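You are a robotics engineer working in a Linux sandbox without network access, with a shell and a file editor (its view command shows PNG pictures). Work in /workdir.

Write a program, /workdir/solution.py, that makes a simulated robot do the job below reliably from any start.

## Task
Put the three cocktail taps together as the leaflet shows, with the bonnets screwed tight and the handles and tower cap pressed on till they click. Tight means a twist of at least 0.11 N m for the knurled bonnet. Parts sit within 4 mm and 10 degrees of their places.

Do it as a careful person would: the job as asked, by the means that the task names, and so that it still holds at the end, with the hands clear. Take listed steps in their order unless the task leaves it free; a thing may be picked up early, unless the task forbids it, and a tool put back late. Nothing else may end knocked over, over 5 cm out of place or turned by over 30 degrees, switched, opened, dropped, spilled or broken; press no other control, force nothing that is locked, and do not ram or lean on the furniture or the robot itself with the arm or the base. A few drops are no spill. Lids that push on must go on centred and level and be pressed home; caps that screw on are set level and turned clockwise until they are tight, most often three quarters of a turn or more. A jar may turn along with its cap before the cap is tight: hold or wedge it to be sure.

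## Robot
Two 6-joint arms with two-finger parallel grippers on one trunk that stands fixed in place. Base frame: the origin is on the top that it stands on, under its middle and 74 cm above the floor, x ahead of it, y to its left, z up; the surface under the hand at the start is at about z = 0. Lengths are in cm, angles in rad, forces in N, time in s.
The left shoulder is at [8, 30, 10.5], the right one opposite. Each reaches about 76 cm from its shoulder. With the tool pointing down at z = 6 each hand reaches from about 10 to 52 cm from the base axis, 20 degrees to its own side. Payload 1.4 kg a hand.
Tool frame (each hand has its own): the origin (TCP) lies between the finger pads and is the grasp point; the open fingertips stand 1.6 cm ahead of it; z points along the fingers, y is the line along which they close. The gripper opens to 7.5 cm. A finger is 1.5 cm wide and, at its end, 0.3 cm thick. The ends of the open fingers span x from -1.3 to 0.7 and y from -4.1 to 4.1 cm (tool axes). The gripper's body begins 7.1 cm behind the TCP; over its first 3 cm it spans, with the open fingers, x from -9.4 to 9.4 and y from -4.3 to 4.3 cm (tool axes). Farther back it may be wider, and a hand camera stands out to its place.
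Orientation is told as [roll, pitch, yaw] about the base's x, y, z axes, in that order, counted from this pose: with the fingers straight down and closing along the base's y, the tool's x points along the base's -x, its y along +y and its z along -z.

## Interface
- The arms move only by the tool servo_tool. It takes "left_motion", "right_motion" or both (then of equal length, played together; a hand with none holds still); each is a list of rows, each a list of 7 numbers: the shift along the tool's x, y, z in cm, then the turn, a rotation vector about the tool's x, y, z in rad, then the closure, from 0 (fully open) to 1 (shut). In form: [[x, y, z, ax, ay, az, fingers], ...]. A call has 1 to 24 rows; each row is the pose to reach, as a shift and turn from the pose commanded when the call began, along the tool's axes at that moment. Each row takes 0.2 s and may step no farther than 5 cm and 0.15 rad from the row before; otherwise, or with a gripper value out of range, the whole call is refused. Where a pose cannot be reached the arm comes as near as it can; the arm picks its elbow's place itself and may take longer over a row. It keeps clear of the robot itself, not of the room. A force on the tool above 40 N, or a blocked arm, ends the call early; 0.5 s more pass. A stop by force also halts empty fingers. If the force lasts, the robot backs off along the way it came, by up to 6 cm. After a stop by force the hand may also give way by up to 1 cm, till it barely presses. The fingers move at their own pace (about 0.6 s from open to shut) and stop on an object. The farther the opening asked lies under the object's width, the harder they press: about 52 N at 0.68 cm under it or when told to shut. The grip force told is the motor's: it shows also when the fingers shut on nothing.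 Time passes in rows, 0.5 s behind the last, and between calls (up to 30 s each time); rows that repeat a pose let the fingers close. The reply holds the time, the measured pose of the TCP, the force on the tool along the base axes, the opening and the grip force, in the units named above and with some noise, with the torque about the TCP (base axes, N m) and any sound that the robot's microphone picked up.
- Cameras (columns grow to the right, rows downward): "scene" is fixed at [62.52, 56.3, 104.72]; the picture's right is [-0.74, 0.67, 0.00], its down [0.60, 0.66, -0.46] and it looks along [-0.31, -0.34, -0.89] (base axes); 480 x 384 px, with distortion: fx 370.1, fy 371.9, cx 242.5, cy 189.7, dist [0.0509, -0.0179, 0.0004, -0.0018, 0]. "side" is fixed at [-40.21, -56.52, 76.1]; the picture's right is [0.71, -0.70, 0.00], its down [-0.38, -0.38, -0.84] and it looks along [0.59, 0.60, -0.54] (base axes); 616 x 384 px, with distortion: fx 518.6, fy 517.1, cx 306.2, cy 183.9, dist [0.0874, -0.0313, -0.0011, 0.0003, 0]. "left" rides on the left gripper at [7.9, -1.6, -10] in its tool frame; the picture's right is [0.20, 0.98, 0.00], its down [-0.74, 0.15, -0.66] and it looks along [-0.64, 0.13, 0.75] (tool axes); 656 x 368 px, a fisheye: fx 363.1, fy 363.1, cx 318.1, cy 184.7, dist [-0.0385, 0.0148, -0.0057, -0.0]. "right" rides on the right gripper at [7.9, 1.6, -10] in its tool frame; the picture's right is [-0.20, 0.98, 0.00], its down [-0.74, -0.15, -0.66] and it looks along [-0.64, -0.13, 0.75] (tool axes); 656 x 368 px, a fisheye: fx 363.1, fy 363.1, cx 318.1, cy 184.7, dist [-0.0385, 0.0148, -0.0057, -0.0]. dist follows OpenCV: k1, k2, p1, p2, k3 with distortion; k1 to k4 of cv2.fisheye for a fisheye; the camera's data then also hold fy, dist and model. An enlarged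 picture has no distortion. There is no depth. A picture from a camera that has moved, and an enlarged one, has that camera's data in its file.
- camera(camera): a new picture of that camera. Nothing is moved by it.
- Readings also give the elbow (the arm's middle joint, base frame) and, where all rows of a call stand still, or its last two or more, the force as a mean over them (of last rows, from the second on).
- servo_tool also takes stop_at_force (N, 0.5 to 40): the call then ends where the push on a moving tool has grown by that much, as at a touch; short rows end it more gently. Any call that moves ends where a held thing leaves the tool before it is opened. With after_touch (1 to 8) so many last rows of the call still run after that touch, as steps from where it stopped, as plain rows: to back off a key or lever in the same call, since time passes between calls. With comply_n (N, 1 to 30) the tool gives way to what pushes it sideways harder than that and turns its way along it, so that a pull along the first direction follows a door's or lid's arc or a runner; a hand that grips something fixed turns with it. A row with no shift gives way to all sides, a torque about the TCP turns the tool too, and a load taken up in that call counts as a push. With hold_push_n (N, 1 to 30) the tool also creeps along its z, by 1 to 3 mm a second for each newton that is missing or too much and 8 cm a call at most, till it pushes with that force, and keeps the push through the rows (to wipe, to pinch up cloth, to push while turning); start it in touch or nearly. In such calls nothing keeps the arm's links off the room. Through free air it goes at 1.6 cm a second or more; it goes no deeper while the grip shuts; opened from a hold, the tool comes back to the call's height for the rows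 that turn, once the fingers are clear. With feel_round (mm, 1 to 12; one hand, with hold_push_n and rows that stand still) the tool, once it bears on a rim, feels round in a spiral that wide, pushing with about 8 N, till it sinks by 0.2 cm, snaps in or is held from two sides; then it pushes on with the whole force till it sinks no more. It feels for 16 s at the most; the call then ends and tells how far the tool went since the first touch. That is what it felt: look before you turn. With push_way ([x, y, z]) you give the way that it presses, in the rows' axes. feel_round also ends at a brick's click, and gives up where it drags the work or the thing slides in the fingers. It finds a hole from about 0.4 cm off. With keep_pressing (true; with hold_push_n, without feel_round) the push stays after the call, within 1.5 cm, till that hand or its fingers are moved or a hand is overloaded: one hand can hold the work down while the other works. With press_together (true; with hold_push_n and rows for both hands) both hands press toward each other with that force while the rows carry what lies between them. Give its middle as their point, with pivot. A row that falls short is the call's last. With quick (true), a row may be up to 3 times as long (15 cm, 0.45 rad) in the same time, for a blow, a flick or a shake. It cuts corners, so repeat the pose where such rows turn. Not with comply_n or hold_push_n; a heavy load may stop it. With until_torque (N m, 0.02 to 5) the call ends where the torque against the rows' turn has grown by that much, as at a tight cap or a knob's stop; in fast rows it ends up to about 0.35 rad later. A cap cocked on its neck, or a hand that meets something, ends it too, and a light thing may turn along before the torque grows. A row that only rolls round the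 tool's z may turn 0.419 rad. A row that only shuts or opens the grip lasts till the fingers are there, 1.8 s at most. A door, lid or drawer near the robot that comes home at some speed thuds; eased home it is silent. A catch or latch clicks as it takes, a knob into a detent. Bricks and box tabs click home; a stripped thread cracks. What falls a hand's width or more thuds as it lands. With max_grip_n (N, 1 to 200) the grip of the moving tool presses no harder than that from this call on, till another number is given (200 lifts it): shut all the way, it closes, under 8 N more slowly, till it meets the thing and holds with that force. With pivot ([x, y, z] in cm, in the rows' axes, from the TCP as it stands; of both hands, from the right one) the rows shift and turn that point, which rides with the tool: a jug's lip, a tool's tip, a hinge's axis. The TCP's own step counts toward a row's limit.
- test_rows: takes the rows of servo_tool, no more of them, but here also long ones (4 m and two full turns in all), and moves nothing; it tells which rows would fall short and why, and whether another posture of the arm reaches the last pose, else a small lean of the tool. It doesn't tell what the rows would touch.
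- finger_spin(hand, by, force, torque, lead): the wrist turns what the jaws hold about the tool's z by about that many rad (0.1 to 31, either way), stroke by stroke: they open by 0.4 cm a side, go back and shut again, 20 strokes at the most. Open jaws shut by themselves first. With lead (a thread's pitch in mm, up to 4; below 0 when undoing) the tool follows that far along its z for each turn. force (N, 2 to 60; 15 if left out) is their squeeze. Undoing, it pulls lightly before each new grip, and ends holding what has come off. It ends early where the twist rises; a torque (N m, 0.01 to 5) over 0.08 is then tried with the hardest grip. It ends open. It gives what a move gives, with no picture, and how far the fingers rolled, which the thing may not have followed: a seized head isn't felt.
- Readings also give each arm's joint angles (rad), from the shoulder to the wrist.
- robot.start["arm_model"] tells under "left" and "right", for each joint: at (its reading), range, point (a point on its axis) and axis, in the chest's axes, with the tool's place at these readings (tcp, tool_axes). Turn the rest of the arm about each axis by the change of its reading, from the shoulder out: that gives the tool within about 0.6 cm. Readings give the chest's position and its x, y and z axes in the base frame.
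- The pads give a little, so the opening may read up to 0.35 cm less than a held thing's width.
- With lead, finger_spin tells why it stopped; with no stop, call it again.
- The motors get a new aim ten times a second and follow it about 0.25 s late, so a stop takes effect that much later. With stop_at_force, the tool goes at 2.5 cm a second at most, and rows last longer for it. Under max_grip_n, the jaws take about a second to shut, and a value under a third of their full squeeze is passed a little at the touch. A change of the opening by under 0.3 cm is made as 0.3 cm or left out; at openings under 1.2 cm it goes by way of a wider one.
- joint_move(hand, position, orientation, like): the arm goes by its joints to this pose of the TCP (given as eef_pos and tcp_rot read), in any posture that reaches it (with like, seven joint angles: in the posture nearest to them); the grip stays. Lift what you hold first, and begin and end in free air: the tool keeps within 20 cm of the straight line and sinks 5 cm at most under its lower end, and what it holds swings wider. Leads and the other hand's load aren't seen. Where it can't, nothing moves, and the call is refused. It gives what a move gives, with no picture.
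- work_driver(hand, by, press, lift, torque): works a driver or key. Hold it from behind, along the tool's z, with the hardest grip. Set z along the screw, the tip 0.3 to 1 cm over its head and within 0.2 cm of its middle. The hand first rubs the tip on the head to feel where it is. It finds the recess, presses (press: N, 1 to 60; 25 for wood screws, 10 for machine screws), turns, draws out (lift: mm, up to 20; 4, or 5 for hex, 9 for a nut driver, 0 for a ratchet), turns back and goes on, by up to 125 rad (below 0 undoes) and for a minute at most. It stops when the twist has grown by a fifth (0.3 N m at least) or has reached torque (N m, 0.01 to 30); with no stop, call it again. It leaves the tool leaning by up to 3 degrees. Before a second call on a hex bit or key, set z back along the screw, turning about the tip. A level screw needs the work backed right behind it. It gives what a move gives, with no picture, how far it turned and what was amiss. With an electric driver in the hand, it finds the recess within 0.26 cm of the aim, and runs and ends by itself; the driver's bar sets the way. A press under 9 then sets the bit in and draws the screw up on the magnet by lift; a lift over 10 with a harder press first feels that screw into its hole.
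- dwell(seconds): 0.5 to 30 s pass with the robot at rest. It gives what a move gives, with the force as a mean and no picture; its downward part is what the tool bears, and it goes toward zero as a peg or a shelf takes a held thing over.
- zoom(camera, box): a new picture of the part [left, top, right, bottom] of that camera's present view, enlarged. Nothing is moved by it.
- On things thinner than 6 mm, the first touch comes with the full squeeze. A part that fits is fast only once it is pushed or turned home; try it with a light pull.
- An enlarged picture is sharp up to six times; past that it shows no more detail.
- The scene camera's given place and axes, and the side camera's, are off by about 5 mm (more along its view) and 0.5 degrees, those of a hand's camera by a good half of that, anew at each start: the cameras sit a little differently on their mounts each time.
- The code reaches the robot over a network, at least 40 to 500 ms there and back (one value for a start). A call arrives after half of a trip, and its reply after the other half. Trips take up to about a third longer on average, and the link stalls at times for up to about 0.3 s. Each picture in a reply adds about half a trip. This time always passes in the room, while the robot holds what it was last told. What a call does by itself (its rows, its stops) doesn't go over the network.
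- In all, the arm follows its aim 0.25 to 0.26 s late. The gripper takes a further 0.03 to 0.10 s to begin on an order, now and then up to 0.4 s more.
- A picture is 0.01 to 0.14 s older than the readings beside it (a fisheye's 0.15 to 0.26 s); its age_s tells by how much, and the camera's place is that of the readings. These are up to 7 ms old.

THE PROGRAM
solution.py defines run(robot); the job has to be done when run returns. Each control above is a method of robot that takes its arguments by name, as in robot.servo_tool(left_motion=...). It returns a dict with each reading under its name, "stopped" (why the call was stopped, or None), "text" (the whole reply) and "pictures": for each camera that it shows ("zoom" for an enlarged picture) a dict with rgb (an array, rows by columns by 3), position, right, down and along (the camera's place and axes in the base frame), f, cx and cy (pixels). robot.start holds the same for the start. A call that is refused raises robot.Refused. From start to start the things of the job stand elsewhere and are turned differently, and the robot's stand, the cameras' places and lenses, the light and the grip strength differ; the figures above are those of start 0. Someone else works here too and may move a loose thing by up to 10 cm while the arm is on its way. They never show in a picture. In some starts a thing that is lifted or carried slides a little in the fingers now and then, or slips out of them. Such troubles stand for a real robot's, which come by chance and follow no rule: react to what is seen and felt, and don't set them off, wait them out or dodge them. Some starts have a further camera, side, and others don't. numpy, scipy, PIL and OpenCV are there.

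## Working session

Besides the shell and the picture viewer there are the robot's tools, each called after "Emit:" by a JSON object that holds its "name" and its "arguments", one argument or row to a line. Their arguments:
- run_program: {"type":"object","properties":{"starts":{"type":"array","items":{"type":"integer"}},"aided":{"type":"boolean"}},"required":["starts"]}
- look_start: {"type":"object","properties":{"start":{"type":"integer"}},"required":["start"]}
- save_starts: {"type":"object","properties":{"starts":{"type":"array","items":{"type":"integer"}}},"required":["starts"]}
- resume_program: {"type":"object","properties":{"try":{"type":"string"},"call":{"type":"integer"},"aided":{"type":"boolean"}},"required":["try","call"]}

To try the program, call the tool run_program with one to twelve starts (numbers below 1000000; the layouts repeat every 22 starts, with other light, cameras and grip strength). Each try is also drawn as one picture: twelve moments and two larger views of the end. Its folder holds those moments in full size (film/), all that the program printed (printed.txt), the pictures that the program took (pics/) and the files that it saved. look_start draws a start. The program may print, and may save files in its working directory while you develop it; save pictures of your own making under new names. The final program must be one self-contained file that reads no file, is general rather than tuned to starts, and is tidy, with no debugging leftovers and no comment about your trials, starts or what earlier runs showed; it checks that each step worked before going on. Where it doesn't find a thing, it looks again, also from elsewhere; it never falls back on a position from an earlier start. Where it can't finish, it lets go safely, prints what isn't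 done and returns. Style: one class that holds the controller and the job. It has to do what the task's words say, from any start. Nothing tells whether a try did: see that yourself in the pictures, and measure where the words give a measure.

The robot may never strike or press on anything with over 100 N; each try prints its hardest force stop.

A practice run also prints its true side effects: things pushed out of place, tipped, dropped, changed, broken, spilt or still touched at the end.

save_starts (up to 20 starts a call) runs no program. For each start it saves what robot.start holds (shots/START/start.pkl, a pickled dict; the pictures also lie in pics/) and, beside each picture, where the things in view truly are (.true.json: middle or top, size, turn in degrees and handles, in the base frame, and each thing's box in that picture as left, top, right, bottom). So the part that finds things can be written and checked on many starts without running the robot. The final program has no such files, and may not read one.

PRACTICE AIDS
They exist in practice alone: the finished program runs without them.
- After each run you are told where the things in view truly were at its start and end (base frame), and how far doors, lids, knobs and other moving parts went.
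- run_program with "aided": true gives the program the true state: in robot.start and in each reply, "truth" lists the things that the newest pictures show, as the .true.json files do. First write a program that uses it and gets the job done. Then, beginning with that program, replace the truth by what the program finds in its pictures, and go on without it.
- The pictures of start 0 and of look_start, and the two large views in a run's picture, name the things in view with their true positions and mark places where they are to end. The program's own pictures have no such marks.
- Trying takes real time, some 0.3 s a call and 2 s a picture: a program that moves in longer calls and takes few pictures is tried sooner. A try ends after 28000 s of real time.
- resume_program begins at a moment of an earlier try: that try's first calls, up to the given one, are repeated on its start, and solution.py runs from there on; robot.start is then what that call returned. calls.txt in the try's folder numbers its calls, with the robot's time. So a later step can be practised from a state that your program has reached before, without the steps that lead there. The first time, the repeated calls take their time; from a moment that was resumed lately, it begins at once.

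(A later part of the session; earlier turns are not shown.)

```bash
cd /workdir && cat src/a_geom.py src/c_shapes.py
```

```text
"""Assembles three cocktail taps on their tower, in the order of the leaflet.

Lengths are in cm, angles in rad unless a name says otherwise. Poses are 4 x 4 matrices.
The world frame stands on the table under the tower's column: x to the tower's back,
y to its left, z up. Things are found by fitting the edges of their shapes to pictures.
"""
from itertools import islice, permutations, product, takewhile
from types import SimpleNamespace as Record

import cv2
import numpy as np
from numpy.linalg import inv, norm
from scipy.ndimage import maximum_filter
from scipy.optimize import least_squares
from scipy.sparse import csr_matrix
from scipy.sparse.csgraph import dijkstra
from scipy.spatial import ConvexHull, KDTree
from scipy.spatial.distance import cdist
from scipy.spatial.transform import Rotation

X, Y, Z = np.eye(3)
DEG = np.pi / 180


def altered(record, **changes):
    return Record(**{**vars(record), **changes})


# ---------------------------------------------------------------- poses

def shift(x=0.0, y=0.0, z=0.0):
    M = np.eye(4)
    M[:3, 3] = x, y, z
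    return M


def turn(axis, angle):
    """Turn about coordinate axis 0, 1 or 2; the angle may be an array."""
    angle = np.asarray(angle, float)
    M = np.broadcast_to(np.eye(4), angle.shape + (4, 4)).copy()
    i, j = (axis + 1) % 3, (axis + 2) % 3
    M[..., i, i] = M[..., j, j] = np.cos(angle)
    M[..., j, i] = np.sin(angle)
    M[..., i, j] = -np.sin(angle)
    return M


def twist(v):
    """Pose of a shift and a rotation vector."""
    M = shift(*v[:3])
    M[:3, :3] = cv2.Rodrigues(np.array(v[3:], float))[0]
    return M


def untwist(M):
    return np.concatenate([M[..., :3, 3], Rotation.from_matrix(M[..., :3, :3]).as_rotvec()], -1)


def apply(M, points):
    return np.asarray(points, float) @ M[:3, :3].T + M[:3, 3]


def heading(M):
    return np.arctan2(M[1, 0], M[0, 0]) if abs(M[2, 2]) > 0.7 else np.arctan2(M[1, 2], M[0, 2])


def levelled(M, z):
    """The upright pose at height z that is nearest to M."""
    return shift(M[0, 3], M[1, 3], z) @ turn(2, heading(M))


def pointing(tilt, yaw):
    """Tool axes that point down and lean forward by tilt, facing yaw (both in degrees)."""
    return turn(2, np.multiply(yaw, DEG)) @ turn(1, np.pi - np.multiply(tilt, DEG))


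def aimed(a, b):
    """A pose at point a whose z points at b."""
    d = np.subtract(b, a)
    return shift(*a) @ turn(2, np.arctan2(d[1], d[0])) @ turn(1, np.arccos(d[2] / norm(d)))


def line(A, B, step=0.5, angle=0.04):
    """Poses on the straight way from A to B, both included."""
    v = untwist(inv(A) @ B)
    n = max(1, int(np.ceil(max(norm(v[:3]) / step, norm(v[3:]) / angle))))
    return np.array([A @ twist(v * k / n) for k in range(n + 1)])


# ---------------------------------------------------------------- arm

SIDE = {"left": 1, "right": -1}
SHOULDER, UPPER_ARM, FOREARM, WRIST, TOOL = (2.0, 0.0, 10.5), 26.40, 25.22, 7.39, (4.35, 0.0, 16.67)
LIMITS = np.array([[-2.0, -1.535, 0.1, -1.29, -1.53, -2.055], [2.0, 2.05, 2.81, 1.775, 1.53, 2.055]])
LEVERS = np.array([45.0, 45.0, 35.0, 25.0, 20.0, 14.0])     # how far each joint's turn moves the hand
STIFFNESS = np.array([200.0, 200.0, 200.0, 10.0, 10.0, 10.0])     # N m per rad that a joint lags
# An arm's flaws: shift and turn of its foot, offsets of joints two to six, sag of joints two to five per N m.
USUAL_FLAWS = np.r_[[0.0] * 11, 0.06 * DEG, 0.12 * DEG, 0.4 * DEG, 0.5 * DEG]
FLAW_SPREAD = np.r_[1.5, 1.5, 0.8, 0.015, 0.015, 0.05, [0.04] * 5, 0.05 * DEG, 0.08 * DEG, 0.2 * DEG, 0.3 * DEG]


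def chain(q):
    """Frames of the six joints and the tool, in the arm's own frame, for joint angles q."""
    q = np.asarray(q)
    links = (np.eye(4), shift(*SHOULDER), shift(z=UPPER_ARM), shift(z=FOREARM), shift(z=WRIST), np.eye(4))
    frames = [np.eye(4)]
    for i, (link, axis) in enumerate(zip(links, (2, 1, 1, 1, 0, 2))):
        frames.append(frames[-1] @ link @ turn(axis, q[..., i]))
    return frames[1:] + [frames[-1] @ shift(*TOOL)]


def solve_joints(M):
    """Joint angles for tool poses in the arm's own frame; NaN where they are too far."""
    R = M[..., :3, :3]
    wrist = M[..., :3, 3] - R @ TOOL
    swing = np.arctan2(wrist[..., 1], wrist[..., 0])
    R = turn(2, -swing)[..., :3, :3] @ R
    pitch = np.arctan2(-R[..., 0, 2], -R[..., 2, 2]) + np.pi
    r = np.hypot(wrist[..., 0], wrist[..., 1]) - SHOULDER[0] - WRIST * np.sin(pitch)
    z = wrist[..., 2] - SHOULDER[2] - WRIST * np.cos(pitch)
    c = (r * r + z * z - UPPER_ARM ** 2 - FOREARM ** 2) / (2 * UPPER_ARM * FOREARM)
    elbow = np.arccos(np.where(np.abs(c) <= 1, c, np.nan))
    lift = np.arctan2(r, z) - np.arctan2(FOREARM * np.sin(elbow), UPPER_ARM + FOREARM * np.cos(elbow))
    return np.stack([swing, lift, elbow, pitch - lift - elbow, -np.arcsin(np.clip(R[..., 1, 2], -1, 1)),
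                     np.arctan2(R[..., 1, 0], R[..., 1, 1])], -1)


def spaced(path, step):
    """Postures along a path of postures, at most a step apart."""
    return np.vstack([np.linspace(a, b, 1 + int(norm((b - a) * LEVERS) / step), endpoint=False)
                      for a, b in zip(path, path[1:])] + [path[-1]])


def cheapest_way(q, toll, free):
    """The cheapest free way from the first of some postures to the second, from neighbour to neighbour."""
    lengths, others = KDTree(q * LEVERS).query(q * LEVERS, min(len(q), 24))
    costs = (lengths ** 1.2 * (toll[:, None] + toll[others])).ravel()
    graph = csr_matrix((costs, others.ravel(), np.arange(len(q) + 1) * others.shape[1]), (len(q),) * 2)
    graph, tried = graph.maximum(graph.T), set()
    while len(tried) < len(q):
        total, onward = dijkstra(graph, indices=1, return_predecessors=True)
        if total[0] > 1e9:
            break
        way = [0]
        while way[-1] != 1:
            way.append(onward[way[-1]])
        new = set(zip(way, way[1:])) - tried
        tried |= new
        stuck = [(i, j) for i, j in new if not free(q[[i, j]])]
        if not stuck:
            return q[way]
        for i, j in stuck:
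            graph[i, j] = graph[j, i] = 2e9
    return None


def near_any(q, postures):
    """Which of the postures q lie close to any of some others."""
    return (norm((q[..., None, :] - np.reshape(postures, (-1, 6))) * LEVERS, axis=-1) < 3).any(-1)


def gravity_torques(q):
    """What the links' weight asks of joints two to five (N m)."""
    F = chain(q)
    at = [f[..., :3, 3] for f in F]
    masses = ((1, (at[1] + at[2]) / 2, 1.3), (2, (at[2] + at[3]) / 2, 1.0), (3, at[4], 0.4),
              (4, (F[6] @ [-3.5, 0, -12, 1])[..., :3], 1.05))
    return np.stack([sum((F[i][..., :3, axis] * np.cross(c - at[i], -0.098 * m * Z)).sum(-1)
                         for j, c, m in masses if j >= i)
                     for i, axis in ((1, 1), (2, 1), (3, 1), (4, 0))], -1)


def give(q):
    """How far beyond a posture the soft joints have to aim for each newton that the tool is to press down."""
    return (chain(q)[6][2, 3] - chain(q + 0.01 * np.eye(6))[6][:, 2, 3]) / STIFFNESS


def read_pose(reply, hand):
    """The tool's pose as read, in the arm's own frame."""
    M = shift(*(np.array(reply[hand + "_eef_pos"]) - [6, 30 * SIDE[hand], 0]))
    M[:3, :3] = Rotation.from_euler("xyz", reply[hand + "_tcp_rot"]).as_matrix() @ np.diag([-1.0, 1.0, -1.0])
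    return M


def hand_balls(hand, width):
    """Balls (x, y, z, radius) in the tool frame that make up the gripper."""
    finger = [(x, y, z, r) for xs, y, z, r in (
        ((0.3, -0.45), 0.15, 1.4, 0.2), ((0.2, -0.5, -1.2), 0.22, 0.6, 0.3), ((0.1, -1, -2.1), 0.35, -0.7, 0.42),
        ((-0.1, -1.7, -3.3), 0.75, -2.2, 0.7), ((-0.4, -2.3, -4.4), 1.25, -3.8, 1.0),
        ((-0.6, -3.2, -6, -8.5), 1.4, -5.5, 1.2)) for x in xs]
    s = -SIDE[hand]
    return np.array([(x, k * (y + width / 2), z, r) for k in (1, -1) for x, y, z, r in finger]
                    + [(x, y, -7.4, 1.65) for x in (-8.4, -6.5, -4.5, -2.6, -0.7) for y in (-2.9, 0, 2.9)]
                    + [(-4.35, 0, z, 3.1) for z in (-10.5, -13, -15.5, -18)]
                    + [(x, s * x / 5, -12, 0.9) for x in (-0.5, 1.5, 3.5, 5.5)] + [(8.35, s * 1.6, -10.9, 1.7)])


FINGER_BALLS = 36
LINK_BALLS = {1: [(0, 0, z, 4.0) for z in (18, 22, 26)],
              2: [(-2, 0, z, 4.5) for z in (4, 9, 14, 19)],
              3: [(0, 0, 0, 3.6), (-4.5, 0, 2.5, 3.0), (-6.0, 0, WRIST, 3.4)]}
# The robot itself keeps these balls about its hand off these capsules (end, end, radius) about its stand.
GUARD = np.vstack([np.linspace((*a, r), (*b, r), 4) * [1, k, 1, 1] for k in (1, -1) for a, b, r in (
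    ((0.1, 3.8, 1.2), (0.2, 6.0, -6.2), 1.05), ((-1.4, 3.4, -1.2), (-7.7, 5.3, -6.6), 1.85))]
    + [(9.0, y, z, 1.2) for y in (-1.9, 1.9) for z in (-8.4, -11.2)])
STAND = [((6.3, 22.3, 3.3), (6.3, 37.4, 3.3), 3.5), ((6, 30, 9), (6, 30, 10.3), 5.9), ((0, 0, 0), (0, 0, 1.3), 5.6),
         ((1.1, 0, 7), (-25, 0, 66), 2.0)]


def leeway(hand, q):
    """How much nearer to its stand the robot lets a hand come from each posture."""
    tool = shift(6, 30 * SIDE[hand]) @ chain(q)[6]
    middles = GUARD[:, :3] @ np.swapaxes(tool[:, :3, :3], 1, 2) + tool[:, None, :3, 3]
    middles[..., 1] = np.abs(middles[..., 1])
    gaps = []
    for a, b, radius in STAND:
        along, off = np.subtract(b, a), middles - a
        gaps.append(norm(off - np.clip(off @ along / (along @ along), 0, 1)[..., None] * along, axis=2) - radius)
    return (np.min(gaps, 0) - GUARD[:, 3]).min(1)


# ---------------------------------------------------------------- convex solids, as rows (normal, offset)

def block(lo, hi):
    return np.c_[np.vstack([np.eye(3), -np.eye(3)]), np.r_[hi, -np.array(lo)]]


def cone(r0, z0, r1, z1, n=12):
    t = np.arange(n) * 2 * np.pi / n
    slope = (r1 - r0) / (z1 - z0)
    sides = np.c_[np.cos(t), np.sin(t), np.tile([-slope, r0 * np.cos(np.pi / n) - slope * z0], (n, 1))]
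    return np.vstack([sides / np.hypot(1, slope), [0, 0, 1, z1], [0, 0, -1, -z0]])


def moved(M, solids):
    return [np.c_[S[:, :3] @ M[:3, :3].T, S[:, 3] + S[:, :3] @ M[:3, :3].T @ M[:3, 3]] for S in solids]


def rod(a, b, r, n=10):
    return moved(aimed(a, b), [cone(r, 0, r, norm(np.subtract(b, a)), n)])[0]


def distance(points, solids):
    """How far each point is from the nearest solid, or a little less."""
    S = np.vstack(solids)
    first = np.cumsum([0] + [len(s) for s in solids[:-1]])
    return np.concatenate([np.maximum.reduceat(some @ S[:, :3].T - S[:, 3], first, 1).min(1)
                           for some in np.array_split(points, 1 + len(points) // 2000)])


def hidden(points, eye, solids, slack=0.04):
    """Which points lie behind a solid, seen from eye."""
    if not solids:
        return np.zeros(len(points), bool)
    S = np.vstack(solids)
    first = np.cumsum([0] + [len(s) for s in solids[:-1]])
    along = (eye - points) @ S[:, :3].T
    t = (S[:, 3] - slack - points @ S[:, :3].T) / np.where(np.abs(along) < 1e-9, 1e-9, along)
    enter = np.maximum.reduceat(np.where(along < -1e-9, t, 0), first, 1)
    leave = np.minimum.reduceat(np.where(along >= -1e-9, t, 1), first, 1)
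    return (np.maximum(enter, 0) < np.minimum(leave, 1)).any(1)


# ---------------------------------------------------------------- the things

def fingers(width):
    """The gripper's fingers in the tool frame."""
    tip, corner = ($t0x, 0, $t0z), ($b0x, 0, $b0z)
    back = [($a0x, $a0y, $a0z), ($a1x, $a1y, $a1z), ($a2x, $a2y, $a2z)]
    slant = [($b1x, $b1y, $b1z), ($b2x, $b2y, $b2z)]
    pieces = ([tip, corner, *back[:2], slant[0], (0.45, 0, -0.7), (-0.6, 0.15, 1.5), (-2.4, 0.05, -0.6)],
              [*back[1:], slant[1], (0.45, 0, -0.7), (-2.4, 0.05, -0.6), (0.4, 0.4, -6), (0.4, 2.4, -6),
               (-7, 0.6, -6), (-7, 2.3, -6)])
    finger = shape(solids=[ConvexHull(p).equations * [1, 1, 1, -1] for p in pieces],
                   lines=[(tip, corner), (tip, back[0]), back[:2], back[1:], slant])
    hand = joined(*[(np.diag([1, k, 1, 1]) @ shift(y=width / 2), finger) for k in (1, -1)])
    hand.solids.append(block((-9.7, -6.3, -12), (1.1, 6.3, -6.0)))
    return hand


FINGERTIPS = edges(fingers(0), Z, 0.15)[0]


def touching(poses, spot, way):
    """Shifts tool poses so that the shut fingertips come down to a spot's height and up to it along a way.
    Also gives how far above their lowest point they touch."""
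    skin = FINGERTIPS @ np.swapaxes(poses[:, :3, :3], 1, 2)
    lowest = skin[..., 2].min(1)
    ahead = np.where(skin[..., 2] < lowest[:, None] + 1.05, skin @ way, -9)
    first = ahead > ahead.max(1, keepdims=True) - 0.03
    touch = (skin * first[..., None]).sum(1) / first.sum(1)[:, None]
    poses = poses.copy()
    poses[:, :3, 3] = spot - np.c_[touch[:, :2], lowest]
    return poses, touch[:, 2] - lowest


TAPS = (7.8, 0.0, -7.8)
NECK_X, NECK_Z, SLOT_X, SLOT_Z, COLUMN_Z, SEAT_X, PLATE_Z = $fx, 19.4, $sx, $sz, $colz, $seatx, 0.6
BADGES, FLAT, ROUND = ("red", "orange", "green"), ("tray", "grate"), ("cap", "lever", "bush", "bonnet", "handle")
SMALL = ("bush", "bonnet")
RACK_ROW = (7.0, 0.0, -7.0)


def tower_shape():
    top = [(-4.8, y, 18.5) for y in (-9.8, -5.5, -2.5, 2.5, 5.5, 9.8)]
    sides = [(x, y, 16.6) for x in (-6.6, -3.0) for y in (-10, -5, -3, 3, 5, 10)]
    column = [(2.6 * np.cos(a), 2.6 * np.sin(a), z) for a in np.arange(6) * 60 * DEG for z in (4, 10)]
    body = shape(
        solids=[cone($cr, 0, $cr, COLUMN_Z, 20), block((-3.2, -1.6, 15), (-1, 1.6, 18.4))]
        + moved(shift(SEAT_X), walls(5.08, 12.59, 0.4, $seatz)),
        lines=frame(SEAT_X - $seata, SEAT_X + $seata, -$seatb, $seatb, $seatz),
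        rings=[ring(Z * COLUMN_Z, $cr), ring(Z * COLUMN_Z, $cri), ring(Z * $footz, $fr)]
        + [ring((x, y, PLATE_Z), 0.48) for x in ($wx0, $wx1) for y in ($wy, -$wy)],
        cones=[(Z * 2, Z * 19.9, $cr, $cr)],
        paint=[("brass", p) for p in top + sides + column]
        + [("dark", (x, y, PLATE_Z)) for x in (-15, -9, 1) for y in (-10, -5, 5, 10)])
    tap = shape(
        solids=[block((SLOT_X - $sw, -$sl, 18), (SLOT_X + $sw, $sl, SLOT_Z)),
                rod((NECK_X, 0, 16.5), (NECK_X, 0, NECK_Z), $fro, 12), rod((-6.5, 0, 16.4), (-11.4, 0, 16.4), 1.2),
                rod((-6.5, 0, 16.4), (-7.7, 0, 16.4), 1.6), rod((-11.2, 0, 16.4), (-12.5, 0, 15.3), 0.9, 6),
                rod((-12.6, 0, 15.6), (-13.07, 0, 12.3), 0.55, 8)],
        lines=frame(SLOT_X - $hw, SLOT_X + $hw, -$hl, $hl, SLOT_Z)
        + frame(SLOT_X - $sw, SLOT_X + $sw, -$sl, $sl, SLOT_Z),
        rings=[ring((NECK_X, 0, NECK_Z), r) for r in ($fro, $fri)],
        cones=[((NECK_X, 0, 17.7), (NECK_X, 0, NECK_Z - 0.1), $fro, $fro),
               (($sp0x, 0, 14.4), ($sp1x, 0, 12.6), $sp0r, $sp0r)])
    bar = rounded(($bx0, -$by, $bz0), ($bx1, $by, $bz1), $br)
    plate = rounded(($px0, -$py, $pz0), ($px1, $py, PLATE_Z), $pr)
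    return joined(*[(np.eye(4), s) for s in (body, bar, plate)], *[(shift(y=y), tap) for y in TAPS])


def badge_shape(colour):
    disc = lathe([(0, -$dt), ($dr, -$dt), ($dr, $dt), (0, $dt)],
                 [(colour, (x, y, z)) for x, y in ((1.5, 0), (-1.5, 0), (1.2, 1.2), (-1.2, -1.2)) for z in (0.4, -0.4)])
    tab = shape(solids=[block((-0.25, -$tabw, 0), (0.25, $tabw, 1.7))],
                lines=[((x, y, 0.2), (x, y, 1.6)) for x in (-0.25, 0.25) for y in (-$tabw, $tabw)]
                + frame(-$tabt, $tabt, -$tabb, $tabb, $tabz))
    middle = shift(z=$dz) @ turn(1, np.pi / 2)
    return altered(joined((middle, disc), (np.eye(4), tab)), disc=middle)


def rack_shape():
    board = shape(solids=[block((-$rx0, -$ry, 0), ($rx1, $ry, 1.4))],
                  lines=frame(-$rx0, $rx1, -$ry, $ry, 1.4) + frame(-$rx2, $rx3, -$ry2, $ry2, 0),
                  paint=[("wood", (x, y, 1.4)) for x in (-6, -2.7, 2.7, 6) for y in (-9.5, -3.5, 3.5, 9.5)])
    holder = shape(solids=[block((-0.75, -1.45, 1.4), (0.75, 1.45, $holdz))])
    return joined((np.eye(4), board), *[(shift(y=y), holder) for y in RACK_ROW])


def tray_shape():
    a, b, h = $traya, $trayb, 2.2

    def sides(a, b, z):
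        return [((x, 0.6 - b, z), (x, b - 0.6, z)) for x in (a, -a)] \
            + [((0.6 - a, y, z), (a - 0.6, y, z)) for y in (b, -b)]

    return shape(solids=[block((-a, -b, 0), (a, b, 0.15)), *walls(a, b, 0.15, h)],
                 lines=sides($rima, $rimb, h) + sides(a, b, $trayl),
                 soft=frame(-$trayc, $trayc, -$trayd, $trayd, 0.15))


def grate_shape():
    a, b, h = $ga, $gb, $gh
    bars = shape(solids=[block((-a, -b, 0.8), (a, b, h))]
                 + [block((x - 0.2, -b, 0), (x + 0.2, b, h)) for x in (a - 0.2, 0.2 - a)],
                 lines=frame(-a, a, -b, b, h) + [((x, -b, 0), (x, b, 0)) for x in (a, -a)]
                 + [((-3.5, y + d, h), (3.5, y + d, h)) for y in np.linspace(-$gs, $gs, 18) for d in ($gw, -$gw)],
                 paint=[("dark", (x, y, h)) for x in (-3, 0, 3) for y in np.linspace(-10.5, 10.5, 8)])
    tab = rounded((-$gta, -$gtb, h), ($gta, $gtb, $gtz), 0.1)
    return altered(joined((np.eye(4), bars), (shift(y=$gty), tab), (shift(y=-$gty), tab)), pitch=2 * $gs / 17)


def band(colour, r, *heights):
    """Paint all round a turned shape."""
    return [(colour, (r * np.cos(a), r * np.sin(a), z)) for a in np.arange(6) * 60 * DEG for z in heights]


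def leaflet_shape():
    corners = [(0, -21, 0.3), (0, 21, 0.3), (14.85, 21, 26), (14.85, -21, 26)]
    return shape(solids=[ConvexHull(corners + [(17, 21, 0), (17, -21, 0)]).equations * [1, 1, 1, -1]],
                 lines=zip(corners, corners[1:] + corners[:1]),
                 paint=[("white", (14.85 * k, y, 0.4 + 25.7 * k)) for k in (0.03, 0.5, 0.97) for y in (-20, -9, 9, 20)])


SHAPES = {
    "leaflet": leaflet_shape(),
    "tower": tower_shape(), "rack": rack_shape(), "tray": tray_shape(), "grate": grate_shape(),
    **{colour: badge_shape(colour) for colour in BADGES},
    "cap": lathe([(0, 0), ($c0r, 0), ($c0r, $c0z), ($c1r, $c0z), ($c1r, $c1z), ($c2r, $c2z), (0.5, $c3z), (0, $c3z)],
                 band("brass", 1.7, 2.7) + band("brass", 2.7, 1.4)),
    "lever": lathe([(0, 0), ($l0r, 0), ($l1r, $l1z), ($l1r, $l2z), ($l2r, $l3z), ($l2r, $l4z), ($l3r, 4.6), (0, 4.6)]),
    "bush": lathe([(0, 0), ($ur, 0), ($ur3, $uz), ($ur2, $uH), ($uh, $uH), ($uh, 0.9)],
                  [("white", (x, y, 1.0)) for x in (-0.5, 0.5) for y in (-0.5, 0.5)]),
    "bonnet": lathe([(0, 0), ($nr, 0), ($nr, $nz), ($nr2, 2.2), ($nh, 2.2), ($nh, 2.0)], [("dark", Z * 2.2)]),
    "handle": lathe([(0, 0), ($h0r, 0), ($h0r, $h0z), ($h1r, $h0z), ($h2r, $h2z), ($h3r, $h3z), ($h4r, $h4z),
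                     ($h5r, $h5z), (0.3, 8.2), (0, 8.2)], band("brown", 1.1, 4.5, 6, 7.2)),
}
SHAPES["stocked rack"] = joined((np.eye(4), SHAPES["rack"]), *[
    (shift(x, y, 1.4), altered(SHAPES[kind], paint=[])) for y in RACK_ROW
    for x, kind in ((0, "red"), (5.2, "handle"))])
HULLS = {kind: hull(s, 1.5) for kind, s in SHAPES.items()}
BOUNDS = {kind: np.percentile(hull(s, 0.2), (0, 100), axis=0) + [[-0.5], [0.5]] for kind, s in SHAPES.items()}
# How a thing may lie once it has fallen, and how high the tops are on which it may land.
RESTS = {kind: [toppled(SHAPES[kind], a * DEG) for a in angles] for kind, angles in {
    "tray": (0,), "grate": (0,), "cap": (0, 90, 180), "bonnet": (0, 90, 180), "bush": (0, 90), "lever": (0, 94.4),
    "handle": (0, 86.6), **dict.fromkeys(BADGES, (0, 90))}.items()}
TOPS = {"tower": PLATE_Z, "rack": 1.4, "tray": 0.15, "grate": 1.5}
# What a fit has to reach to count: the share of its edges found, its colours, and the share of it that shows.
PROOF = {"leaflet": (0.72, 0.4, 0.5), "stocked rack": (0.68, 0.35, 0.55), "grate": (0.7, 0, 0.45),
         "tray": (0.7, 0, 0.6), "cap": (0.65, 0.5, 0.45), "bush": (0.6, 0.5, 0.7), "bonnet": (0.52, 0, 0.75),
         "rack": (0.68, 0, 0), "lever": (0.53, 0, 0.5), "handle": (0.6, 0, 0.5),
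         **dict.fromkeys(BADGES, (0.55, 0.3, 0.5))}
# The things on the table, the most striking first, and the score from which a place is worth a closer look.
LIKELY = {"leaflet": 0.4, "stocked rack": 0.38, "grate": 0.42, "tray": 0.42, "cap": 0.42, "bush": 0.55, "bonnet": 0.25}
RANK = {kind: i for i, kind in enumerate(LIKELY)}
TABLE = np.array([[-46.0, -52.0], [32.0, 58.0]])       # the top about the tower; walls stand behind and to the left
SPOTS = np.mgrid[TABLE[0, 0]:TABLE[1, 0] + 1:2, TABLE[0, 1]:TABLE[1, 1] + 1:2, 0:1][..., 0].transpose(1, 2, 0)


def thing_at(kind, pose):
    return Record(kind=kind, pose=pose, lost=pose is None, fell=False, tumbled=False, searches=0, shoves=[],
                  move=None, placed=False, done=False)


def is_round(kind, pose):
    """Whether a thing at a pose is the same however it is turned on the table."""
    return kind in ROUND and abs(pose[2, 2]) > 0.7


def alike(kind, pose):
    """The poses at which a thing lies as it does at the given one."""
    poses = pose @ turn(2, np.arange(0, 360, 10 if kind in ROUND else 180) * DEG)
    if kind == "bush" and pose[2, 2] < 0.7:
        return np.vstack([poses, poses @ shift(z=1) @ turn(1, np.pi)])
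    return poses[:1] if kind in BADGES and pose[2, 2] > 0.7 else poses


def covers(thing, points):
    """Which points lie within the outline of a thing, seen from above."""
    back = inv(levelled(thing.pose, 0))
    outer, local = apply(back @ thing.pose, HULLS[thing.kind])[:, :2], apply(back, points)[:, :2]
    return ((local > outer.min(0) - 0.5) & (local < outer.max(0) + 0.5)).all(1)


def stands_in(thing, rack):
    return thing.pose is not None and thing.pose[2, 3] < 3 and covers(rack, thing.pose[None, :3, 3])[0]


def propped(kind, pose, out, rise, overhang=0.0):
    """The pose of a lying thing once that side of it which lies toward out rests on something."""
    flat = levelled(pose, 0)
    points = apply(inv(flat) @ pose, HULLS[kind])
    hinge = out * (points @ out).min() + Z * points[:, 2].min()
    slope = np.arctan(rise / (np.ptp(points @ out) - overhang))
    return flat @ twist(np.r_[hinge, np.cross(out, Z) * slope]) @ shift(*-hinge) @ inv(flat) @ pose


def middle_of(kind, pose):
    return apply(pose, BOUNDS[kind].mean(0))


def pushes(kind, pose):
    """Where a fingertip can move a thing along, which way it presses there, and the ways it can then go.
    On a flat top it drags the thing."""
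    flat = levelled(pose, 0)[:3, :3]
    ways = turn(2, np.arange(12) * 30 * DEG)[:, :3, :3] @ flat
    points = apply(pose, hull(SHAPES[kind], 0.3))
    foot = np.r_[middle_of(kind, pose)[:2], points[:, 2].min() + 0.1]
    sides = [(apply(pose, spot), flat @ way) for spot, way in PARTS[kind].faces] or [
        (foot + R[:, 0] * local[np.abs(local[:, 1]) < 1, 0].min(), R[:, 0])
        for R, local in zip(ways, (points - foot) @ ways)]
    tops = [apply(pose, (x, y, 1.5)) for x in (-3.1, 3.1) for y in (-10.2, 10.2) if kind == "grate"]
    if kind in BADGES and abs(pose[2, 2]) < 0.3:
        tops = [apply(pose, 4 * Z) + 0.3 * Z]
    return [(spot, way, [way]) for spot, way in sides] + [(spot, -Z, ways[:, :, 0]) for spot in tops]


def pushed(kind, pose, spot, way, step=1.5):
    """The poses that a thing goes through as a spot on it is moved along, step by step."""
    while True:
        lever = (spot - middle_of(kind, pose)) * [1, 1, 0]
        angle = np.cross(lever, way)[2] * step / (GYRATION ** 2 + lever @ lever)
        pose, spot = shift(*spot + step * way) @ turn(2, angle) @ shift(*-spot) @ pose, spot + step * way
        yield pose


def holds(spot, width, tilts, best, yaws=(0,), bite=0.1, floor=0.12, margin=2.2, cost=0.0, out=0 * X):
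    """Ways to hold a thing, with the fingers reaching past a spot on it by bite, but no lower than floor.
    out leads away from the thing where it is held by a wall."""
    ways = []
    for tilt, yaw in product(tilts, yaws):
        pose = shift(*spot) @ pointing(tilt, yaw) @ shift(-np.clip(tilt / 100, -0.3, 0.15), 0, bite - 1.6)
        lowest = apply(pose, [(0.6, 0, 1.6), (-0.65, 0, 1.5), (-1.3, 0, 0.7)])[:, 2].min()
        ways.append(Record(pose=shift(z=max(floor - lowest, 0)) @ pose, width=width, opening=min(width + margin, 7.5),
                           cost=cost + 0.03 * abs(tilt - best), out=out, low=False))
    return ways


def rescue(kind, height, width, yaws=(0, 180), margin=2.2):
    """Ways to pick up a thing that has fallen over, at a height on its axis."""
    return [altered(hold, pose=inv(rest) @ hold.pose, low=spot[2] < 1)
            for rest in RESTS[kind][1:] for spot in [apply(rest, height * Z)]
            for hold in holds(spot, width, range(-50, 55, 10), 0, yaws, min(spot[2], 1.2), 0.08, margin)]


def both_sides(ways):
    return ways + [altered(hold, pose=turn(2, np.pi) @ hold.pose, out=-hold.out) for hold in ways]


def faces(spots, normal, thickness):
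    """Where a wall, and its like at the other side of a thing, can be pushed: (spot, way)."""
    return [(np.multiply(spot, (k, k, 1)) - way * thickness / 2, way)
            for spot in spots for k in (1, -1) for way in (normal, -normal)]


def part(holds, squeeze, depth, lift, rescue=(), aside=0.0, faces=(), click=False, snug=None):
    """depth: how far it goes in, the last of that snugly. lift: how far it is raised to be carried.
    aside: how far beside its place it is set down, to be pushed there."""
    return Record(holds=holds, squeeze=squeeze, depth=depth, snug=snug or depth, lift=lift, rescue=list(rescue),
                  aside=aside, faces=faces, click=click)


GYRATION = 7.0      # how far from their middle the friction of the tray and the grate acts
LOW, STEEP = range(-30, 50, 10), (-40, -30, -20, -10, 0, 10, *range(20, 65, 5), 70)
PARTS = {
    "tray": part(both_sides(holds((0, 11.87, 0), 0.35, (*LOW, 23, 25, 27), 10, (0, 180), floor=0.65, cost=0.5, out=Y)
                            + [hold for y in (0, -8, 8) for hold in holds(
                                (4.37, y, 0), 0.35, LOW, 10, (90, -90), floor=0.65, cost=abs(y) / 5, out=X)]),
                 200, 0.63, 3.0, aside=3.7,
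                 faces=faces([(4.35, y, 1.15) for y in (0, -3, 3, -9, 9)], X, 0.3) + faces([(0, 11.85, 1.15)], Y, 0.3)),
    "grate": part(both_sides(holds((0, 11, 1.85), 1.05, LOW, 15, (0, 180), floor=1.7, out=Y)), 200, 1.8, 3.0, aside=4.0,
                  faces=faces([(0, 11, 2.1)], Y, 1.04) + faces([(0, 11, 2.1)], X, 2.4)
                  + faces([(0, 1, 0.75), (0, 10, 0.75)], X, 8.1)),
    "cap": part(holds(0.9 * Z, 5.4, STEEP, 20), 60, 0.95, 3.0, rescue("cap", 1.5, 5.4), click=True),
    "lever": part(holds(2.4 * Z, 0.8, range(15, 80, 5), 25, bite=0.3), 40, 1.6, 3.6, rescue("lever", 2.9, 0.8)),
    "bush": part(holds(0.38 * Z, 1.9, (*STEEP, 57), 25), 25, 3.0, 4.4, rescue("bush", 0.65, 1.9)),
    "bonnet": part(holds(0.4 * Z, 2.9, STEEP, 25) + holds(1.2 * Z, 2.9, (56, 58), 25), 40, 3.3, 4.9,
                   rescue("bonnet", 1.0, 2.9), snug=1.5),
    "handle": part(holds(5.2 * Z, 2.36, range(25, 75, 5), 35, bite=0.6), 60, 1.5, 4.0, rescue("handle", 5.8, 2.36),
                   click=True),
    **dict.fromkeys(BADGES, part(
        holds(3.6 * Z, 0.62, range(25, 75, 5), 35, (90, -90), cost=2.5)
        + [altered(hold, pose=shift(z=-0.9) @ hold.pose)
           for hold in holds(4.0 * Z, 5.0, range(25, 95, 5), 35, (0, 180), 1.4, margin=1.3)],
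        40, 1.4, 3.6, rescue("red", 4.0, 5.0, (0, 25, -25, 45, -45, 180, 155, -155, 135, -135), 1.6)))}

# The leaflet's steps, each a list of parts with their places.
TAP_PARTS = {"lever": 17.8, "bush": 19.4, "bonnet": 19.1, "handle": 20.9}
THREAD, TURNS = 0.5, 3.3        # how far a bonnet sinks as it is screwed down, and in how many turns
STROKE_STEP = 7.5 * DEG
STEPS = [[("tray", shift(SEAT_X, 0, PLATE_Z))], [("grate", shift(SEAT_X, 0, 1.0))], [("cap", shift(z=19.0))],
         [(colour, shift(SLOT_X, y, 18.6)) for colour, y in zip(BADGES, TAPS)]] \
    + [[(kind, shift(NECK_X, y, z)) for y in taps] for taps in (TAPS[:1], TAPS[1:]) for kind, z in TAP_PARTS.items()]
```

```bash
cd /workdir && cat src/f_work.py | head -330
```

```text
    # ------------------------------------------------------------ planning

    def in_range(self, arm, poses):
        """Which of some tool poses the arm's joints about allow."""
        q = solve_joints(inv(self.foot(arm, arm.flaws)) @ poses)
        return np.flatnonzero(((q > LIMITS[0] - 0.15) & (q < LIMITS[1] + 0.15)).all(1))

    def freedom(self, arm, poses, width, but, lifts, finesse=12):
        """Rates tool poses by the room about the arm, there and with the hand raised and drawn back."""
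        rating, near = np.full(len(poses), -9.0), self.in_range(arm, poses)
        q = self.joints_for(arm, np.array([shift(z=up) @ poses[near] @ shift(z=-back) for up, back in lifts]))
        ok = ((q > LIMITS[0]) & (q < LIMITS[1])).all((0, 2)) & ~near_any(q, arm.barred).any(0)
        if ok.any():
            gap = self.gaps(arm, q[:, ok].reshape(-1, 6), width, but=but, finesse=finesse, alone=True).min(0)
            strain = np.square(2 * (q[0, ok] - LIMITS.mean(0)) / (LIMITS[1] - LIMITS[0])) @ [0.2, 0.2, 0.2, 0, 0.5, 0.4]
            gap = gap.reshape(len(lifts), -1).min(0)
            rating[near[ok]] = np.where(gap > 0.3, 1 + np.minimum(gap, 2.5) - 0.5 * strain, gap - 0.3)
        return rating

    def grips(self, arm, thing, at, holds, setting=False):
        """For each hold, the rating and the pose of the best way to apply it to a thing at a pose."""
        part = PARTS[thing.kind]
        ats = at[None] if thing.kind in FLAT else alike(thing.kind, at)
        aside = setting and part.aside and at[2, 3] > 0.3
        poses = np.array([ats @ shift(*(part.aside * hold.out + part.depth * Z) * bool(aside)) @ hold.pose
                          for hold in holds])
        openings, ratings = np.array([hold.opening for hold in holds]), np.zeros(poses.shape[:2])
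        for opening in np.unique(openings):
            same = openings == opening
            ratings[same] = self.freedom(arm, np.vstack(poses[same]), opening, [thing],
                                         [(0, 0), (part.lift, 0), (2, 3)]).reshape(-1, len(ats))
        if thing.kind in SMALL and at[2, 3] < 3:        # amid other things the fingers want room at their sides
            free = ratings > 0
            sides = [self.freedom(arm, poses[free], width, [thing], [(0.6, 0)], 0.75)
                     for width in (holds[0].opening, holds[0].width)]
            ratings[free] *= np.where(np.min(sides, 0) > 0, 1, 0.3)
        return ratings.max(1), poses[np.arange(len(holds)), ratings.argmax(1)]

    def clear_spots(self, thing, rests):
        """Free places on the table where a thing can be laid in any of these ways."""
        others = [other for other in self.things if other is not thing]
        spots = apply(self.stand, [(x, y, 0) for x in (22, 32, 42) for y in range(-48, 49, 12)]) * [1, 1, 0]
        places = [shift(*spot) @ turn(2, a * DEG) @ rest for spot in spots for rest in rests
                  for a in ((0,) if is_round(thing.kind, rest) else range(0, 360, 90))]
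        around = [np.vstack([apply(place, HULLS[thing.kind]) + 3 * way for way in (X, -X, Y, -Y, 0 * X)])
                  for place in places]
        return [place for place, points in zip(places, around)
                if (points[:, :2] > TABLE[0] + 3).all() and not self.occupied(points, others).any()]

    def raised_spots(self, thing):
        """Free places on the rack for a small upright thing. There a hand can take it from a flatter angle."""
        if thing.kind not in SMALL or thing.pose[2, 2] < 0.7:
            return []
        places = [rack.pose @ shift(x, y, TOPS["rack"]) for rack in self.things if rack.kind == "rack"
                  for x, y in product((-5.5, -2.8, 2.8, 5.5), (-8.5, -3.5, 3.5, 8.5))]
        return [place for place in places
                if distance(apply(place, HULLS[thing.kind]) + 0.6 * Z, self.solids([thing])).min() > 0.5]

    def stations(self, thing):
        """Free places where a thing can be set down to be taken anew."""
        rests = RESTS[thing.kind][:2 if thing.pose[2, 2] < 0.7 else 1]
        if thing.kind in ("cap", "bonnet") and thing.pose[2, 2] < -0.7:
            rests = [shift(z=0.6) @ toppled(SHAPES[thing.kind], 98 * DEG)]
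        if thing.kind not in BADGES:
            return self.clear_spots(thing, rests) + self.raised_spots(thing)
        return self.clear_spots(thing, rests[1:]) + [
            place @ turn(2, a * DEG) for _, place in STEPS[3] for a in (0, 180)
            if all(other.lost or norm(other.pose[:3, 3] - place[:3, 3]) > 2 for other in self.things)]

    def plan(self, thing, goal):
        """The arm, the hold and the place for a thing's next move: its goal, or else a station on the way."""
        holds = PARTS[thing.kind].holds + (PARTS[thing.kind].rescue if thing.pose[2, 2] < 0.7 else [])
        either_way = thing.kind in FLAT or thing.kind in BADGES and thing.tumbled
        places = [goal, goal @ turn(2, np.pi)] if either_way else [goal]
        goals = len(places)

        def rate(at, setting=False):
            return np.array([self.grips(arm, thing, at, holds, setting)[0] for arm in self.arms])

        def worth(take, put):
            least = np.minimum(take, put)
            return np.where(least > 0, least + 0.1 * np.maximum(take, put) - [hold.cost for hold in holds], -99)

        take, tables = rate(thing.pose), np.array([rate(place, True) for place in places])
        if worth(take, tables).max() < 1.2 and min(take.max(), tables.max()) > 0:
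            places += self.stations(thing)
            tables = np.array([*tables, *map(rate, places[goals:])])
        onward = np.where(np.arange(len(places)) < goals, 99.0, -99.0)
        links = np.array([worth(table, tables).max((1, 2)) for table in tables])
        for _ in range(3):
            onward = np.maximum(onward, np.minimum(links, onward).max(1) - 1.2)
        values = np.minimum(worth(take, tables) - 1.2 * (onward < 99)[:, None, None], onward[:, None, None])
        values += 0.01 * worth(take, tables) - np.array(
            [0.6 * abs(heading(inv(thing.pose) @ place)) * (thing.kind in FLAT) for place in places])[:, None, None]
        n, i, j = np.unravel_index(values.argmax(), values.shape)
        return Record(value=values.max(), thing=thing, arm=self.arms[i], hold=holds[j], place=places[n],
                      final=n < goals)

    # ------------------------------------------------------------ taking things

    def on_tower(self, thing):
        return not thing.lost and (thing.kind == "tower" or thing.placed or thing.pose[2, 3] > 10)

    def reach_for(self, arm, thing, pose, opening):
        """Brings the open hand near a pose at a thing and looks at it. Gives the pose as it then should be."""
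        hold = inv(thing.pose) @ pose
        self.use(arm)
        self.open_to(arm, opening)
        arm.drift = np.eye(4)
        self.travel(arm, self.joints_for(arm, shift(z=2) @ pose @ shift(z=-3)))
        if self.on_tower(thing):
            self.sight_place(arm, pose[:3, 3])
            found = thing.placed or self.sight_on_tower(arm, thing)
        else:
            seen = self.inspect(arm, thing, 1.5, pose[:3, 3] if PARTS[thing.kind].aside else None, True)
            found, thing.pose = seen.sure, seen.pose if seen.sure else thing.pose
        if not found:
            thing.lost, thing.fell, thing.placed = True, thing.fell or self.on_tower(thing), False
            raise Setback("the %s is not where it was" % thing.kind)
        return thing.pose @ hold

    def fetch(self, arm, thing, hold):
        part = PARTS[thing.kind]
        pose = self.grips(arm, thing, thing.pose, [hold])[1][0]
        thing.pose = pose @ inv(hold.pose)
        pose = self.reach_for(arm, thing, pose, hold.opening)
        thing.lost = True
        arm.barred.append(self.joints_for(arm, pose))       # till this grip has proved good
        self.approach(arm, pose, (1.8, 0.6) if hold.low else (1.8, 0.6, 0), 0.08)
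        if hold.low and self.slide(arm, shift(z=-0.6) @ pose, step=0.2, stop_at_force=8):
            self.slide(arm, shift(z=0.1) @ self.tool(arm))
        if norm((self.tool(arm) - pose)[:3, 3]) > 0.7:
            self.withdraw(arm)
            raise Setback("the %s hand does not get down to the %s" % (arm.name, thing.kind))
        thing.grip, thing.hold = inv(self.tool(arm)) @ thing.pose, hold
        self.grasp(arm, hold.width, part.squeeze)
        arm.held, thing.lost, thing.placed = thing, False, False
        pose = self.tool(arm)
        stop = self.slide(arm, shift(z=part.lift) @ pose, step=0.5, stop_at_force=22)
        if stop and ("out of reach" not in stop or (self.tool(arm) - pose)[2, 3] < part.lift - 1.6):
            self.slide(arm, pose, step=0.5, stop_at_force=10)
            arm.held, thing.lost, thing.fell = None, True, True
            raise Setback("the %s did not come up" % thing.kind)
        arm.barred.pop()

    def approach(self, arm, pose, heights, tolerance):
        """Comes down on a pose in stages, each of which takes out what the joints' friction left over."""
        if not self.within_limits(self.joints_for(arm, shift(z=heights[-1]) @ pose)):
            arm.barred.append(self.joints(arm))
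            raise Setback("a pose is out of the %s arm's reach" % arm.name)
        for height in heights:
            if self.slide(arm, shift(z=height) @ pose, step=0.5, stop_at_force=14):
                height = self.tool(arm)[2, 3] - pose[2, 3] + 0.2
                if height > heights[-1] + 0.9 and arm.held is None:
                    arm.barred.append(self.joints_for(arm, shift(z=heights[-1]) @ pose))
                    self.withdraw(arm)
                    raise Setback("something is in the %s hand's way" % arm.name)
                self.slide(arm, shift(z=height) @ pose)
                break
        pose = shift(z=height) @ pose
        for _ in range(3):
            off = (self.tool(arm) - pose)[:3, 3]
            if norm(off * [1, 1, 0.4]) < tolerance or norm(off) > 0.5:
                return
            self.slide(arm, shift(z=np.clip(off[2], -0.1, 0.1)) @ pose)

    def grasp(self, arm, width, squeeze):
        arm.squeeze = 0.0
        self.play(arm, [arm.read] * 3, max_grip_n=squeeze)
        if not self.holds_width(arm, width):
            raise Setback("the fingers closed on %.1f cm, not on %.1f cm" % (self.reply[arm.name + "_width"], width))

    def holds_width(self, arm, width):
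        return -min(0.45, width / 2) < self.reply[arm.name + "_width"] - width < 0.25

    # ------------------------------------------------------------ placing things

    def measure_grip(self, arm, roll=24):
        """Finds from a picture how a thing lies in the hand, where it may have slid down.
        Gives whether it shows."""
        thing = arm.held
        lo, hi = BOUNDS[thing.kind]
        for _ in range(2):
            pose = self.pose_of(thing)
            view = self.look(arm, apply(pose, (lo + hi) / 2), norm(hi - lo) / 2 + 0.3, [thing])
            poses = [shift(z=-sunk) @ pose for sunk in np.arange(0, hi[2] / 3, 0.5)]
            seen = track(SHAPES[thing.kind], poses, view, 0.4, [0.2, 0.1, 0.2, 0.03, 0.04, 0.02],
                         inv(thing.grip) @ shift(z=1), roll=roll * self.shows_face(thing, view.pose))
            if seen.match < 0.4:
                return False
            if seen.share < 0.4:        # too little of it shows to tell how far off it is
                before, now = middle_of(thing.kind, pose), middle_of(thing.kind, seen.pose)
                ray = aimed(before, view.pose[:3, 3])[:3, 2]
                seen.pose = shift(*ray * (ray @ (before - now))) @ seen.pose
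            thing.grip = inv(self.tool(arm)) @ seen.pose
            if norm((seen.pose - pose)[:3, 3]) < 0.4:
                break
        return True

    def shows_face(self, thing, eye):
        """Whether a camera has a thing before it in its full width, not a badge's edge."""
        pose = self.pose_of(thing)
        ray = aimed(middle_of(thing.kind, pose), eye[:3, 3])[:3, 2]
        return thing.kind not in BADGES or abs(ray @ pose[:3, 0]) > 0.3

    def sight_place(self, arm, point, but=None):
        """Takes out the arm's error near a point of the tower, from how its camera shows the tower there."""
        marks = self.things[:1] + [thing for thing in self.things[1:] if self.on_tower(thing) and thing is not but
                                   and thing is not arm.held and (thing.done if point[2] > 10 else thing.kind in FLAT)]
        view = self.look(arm, point, 10 if point[2] > 10 else 20, marks)
        for reach in (0.8, 2) if point[2] > 10 else (0.8,):
            seen = track(joined(*[(thing.pose, SHAPES[thing.kind]) for thing in marks]), [np.eye(4)], view, reach,
                         [0.4 * reach] * 3 + [0.012 if point[2] > 10 else 0.005] * 3, shift(*point))
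            if seen.match > 0.55:
                arm.drift = inv(seen.pose) @ arm.drift
                return
        if point[2] > 10:
            raise Setback("the tower does not show as it should")

    def sight_on_tower(self, arm, thing):
        """Finds just how a small thing sits on the tower. Gives whether it is about where it should be."""
        lo, hi = BOUNDS[thing.kind]
        middle = shift(*(lo + hi) / 2)
        view = self.look(arm, (thing.pose @ middle)[:3, 3], norm(hi - lo) / 2 + 2.5, [thing])
        for reach in (0.35, 1.5) if thing.kind in BADGES else (0.35,):
            seen = max((track(SHAPES[thing.kind], [shift(z=z) @ thing.pose], view, reach,
                              [0.4 * reach, 0.4 * reach, 0.3, 0.04, 0.04, 0.01], middle, level=True)
                        for z in np.arange(-3, 8) * 0.15),
                       key=lambda seen: seen.match - 0.08 * abs((seen.pose - thing.pose)[2, 3]))
            bare = thing.kind == "bush" and seen.pose[2, 3] < NECK_Z - 0.3      # a bare neck looks like a bush
            if seen.match > 0.53 and not bare:
                thing.pose = seen.pose
                return True
        return False

    def face(self, thing, before=None):
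        """Brings the camera of a free hand to where it shows most of a thing, away from where a camera was before.
        Gives its arm."""
        points = apply(thing.pose, HULLS[thing.kind])
        points, solids, options = points[::1 + len(points) // 40], self.solids([thing]), []
        for far, arm in product((32, 44, 56), self.arms):
            if arm is self.arms[0] and len(options) > 4:
                break
            own = moved(inv(arm.eye), fingers(7.5).solids)
            for q, eye in zip(*self.viewpoints(arm, points.mean(0), far - 12, far, alone=True)):
                view = Record(pose=eye, f=arm.lens["f"], middle=np.array([340, 170]), size=(680, 340),
                              screens=solids + moved(eye, own))
                steep = min((eye[2, 3] - points[:, 2].mean()) / norm(eye[:3, 3] - points.mean(0)), 0.8)
                anew = 0 if before is None else min(norm(aimed(points.mean(0), before)[:3, 2]
                                                         - aimed(points.mean(0), eye[:3, 3])[:3, 2]), 0.5)
                options.append((shows(view, points).mean() + 0.7 * steep + anew + self.shows_face(thing, eye)
                                + self.random.uniform(0, 0.05) - norm((q - self.joints(arm)) * LEVERS) / 500, arm, q))
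        if not options:
            raise Setback("no hand's camera gets to face the %s" % thing.kind)
        _, arm, q = max(options, key=lambda option: option[0])
        self.go_and_look(arm, q)
        return arm

    def sight_long(self, thing, goal):
        """Finds how the tray or the grate lies: on the rim of its place, with one side on that, or in its place.
        Gives whether it is in its place."""
        arm, rim = self.face(thing), PARTS[thing.kind].depth
        flat = levelled(thing.pose, goal[2, 3])
        poses = [flat] + [shift(z=rim) @ flat @ turn(2, a * DEG) for a in range(-12, 13, 3)]
        for out, a in product((X, -X, Y, -Y), (-3, 0, 3)):
            overhang = max((flat[:3, 3] - goal[:3, 3]) @ flat[:3, :3] @ out, 0)
            poses.append(propped(thing.kind, flat @ turn(2, a * DEG), out, rim, overhang))
        self.sight_place(arm, goal[:3, 3], thing)
        view = self.look(arm, flat[:3, 3] + Z, 16, [thing])
        s, pivot = SHAPES[thing.kind], shift(z=1.5)
        seen = track(s, poses, view, 1.5, [0.5, 0.5, 0.03, 0.003, 0.006, 0.04], pivot, level=True)
        home = fit(s, goal, [view], [0.1, 0.1, 0.01, 0.001, 0.001, 0.01], (3, 2, 1.2, 0.9), pivot)
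        if home.match > max(PROOF[thing.kind][0] - 0.03, seen.match - 0.045):
            thing.pose = home.pose
            return True
        if seen.match < PROOF[thing.kind][0] - 0.04:
            thing.lost, thing.fell, thing.placed = True, True, False
            raise Setback("the %s does not show where it was put" % thing.kind)
        thing.pose = seen.pose
        return False

    def put(self, arm, place):
        """Carries the held thing to a place, sets it there and lets go."""
        thing = arm.held
        part = PARTS[thing.kind]
        place = self.grips(arm, thing, place, [thing.hold], True)[1][0] @ inv(thing.hold.pose)
        pose = place @ inv(thing.grip)
        self.use(arm)
        self.travel(arm, self.joints_for(arm, shift(z=part.lift) @ pose))
        if place[2, 3] > 10:
            self.insert(arm, place)
        else:
            if thing.kind != "tray":
                self.measure_grip(arm)
            if part.aside and place[2, 3] > 0.3:
                self.sight_place(arm, pose[:3, 3])
            pose = place @ inv(thing.grip)
            self.approach(arm, pose, (1.5, 0.5, 0.25), 0.08)
            self.slide(arm, shift(z=-0.25) @ pose, step=0.25, stop_at_force=8)
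        self.release(arm, place)

    def set_aside(self, arm):
        """Sets the held thing down on a free spot, upright if that can be."""
        thing = arm.held
        hold = altered(thing.hold, pose=inv(thing.grip))
        places = self.clear_spots(thing, RESTS[thing.kind][:2]) + self.raised_spots(thing)
        for up in (0, 0.8, 1.6):        # where the fingers stand out under it, it is let go that much above the spot
            options = [(min(rating, 2) + (pose @ thing.grip)[2, 2], pose) for place in places
                       for rating, pose in zip(*self.grips(arm, thing, shift(z=up) @ place, [hold])) if rating > 0]
            if options:
                break
        else:
            raise Setback("there is no room to set the %s down" % thing.kind)
        pose = max(options, key=lambda option: option[0])[1]
        self.use(arm)
        self.travel(arm, self.joints_for(arm, shift(z=3) @ pose))
        self.slide(arm, shift(z=-0.3) @ pose, step=0.3, stop_at_force=10)
        self.release(arm, pose @ thing.grip)
        thing.lost = True

    def insert(self, arm, place):
        """Lowers the held thing into or onto its place. If it stays on a rim, it is tried nearer and farther."""
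        thing = arm.held
        depth, snug, lift = PARTS[thing.kind].depth, PARTS[thing.kind].snug, PARTS[thing.kind].lift
        for farther in (0, 0.15, -0.15, 0.3, -0.3):
            if not self.measure_grip(arm):
                raise Setback("the %s does not show in the hand" % thing.kind)
            self.slide(arm, shift(z=depth + 0.8) @ place @ inv(thing.grip), step=0.4)
            self.sight_place(arm, place[:3, 3] + Z * depth)
```

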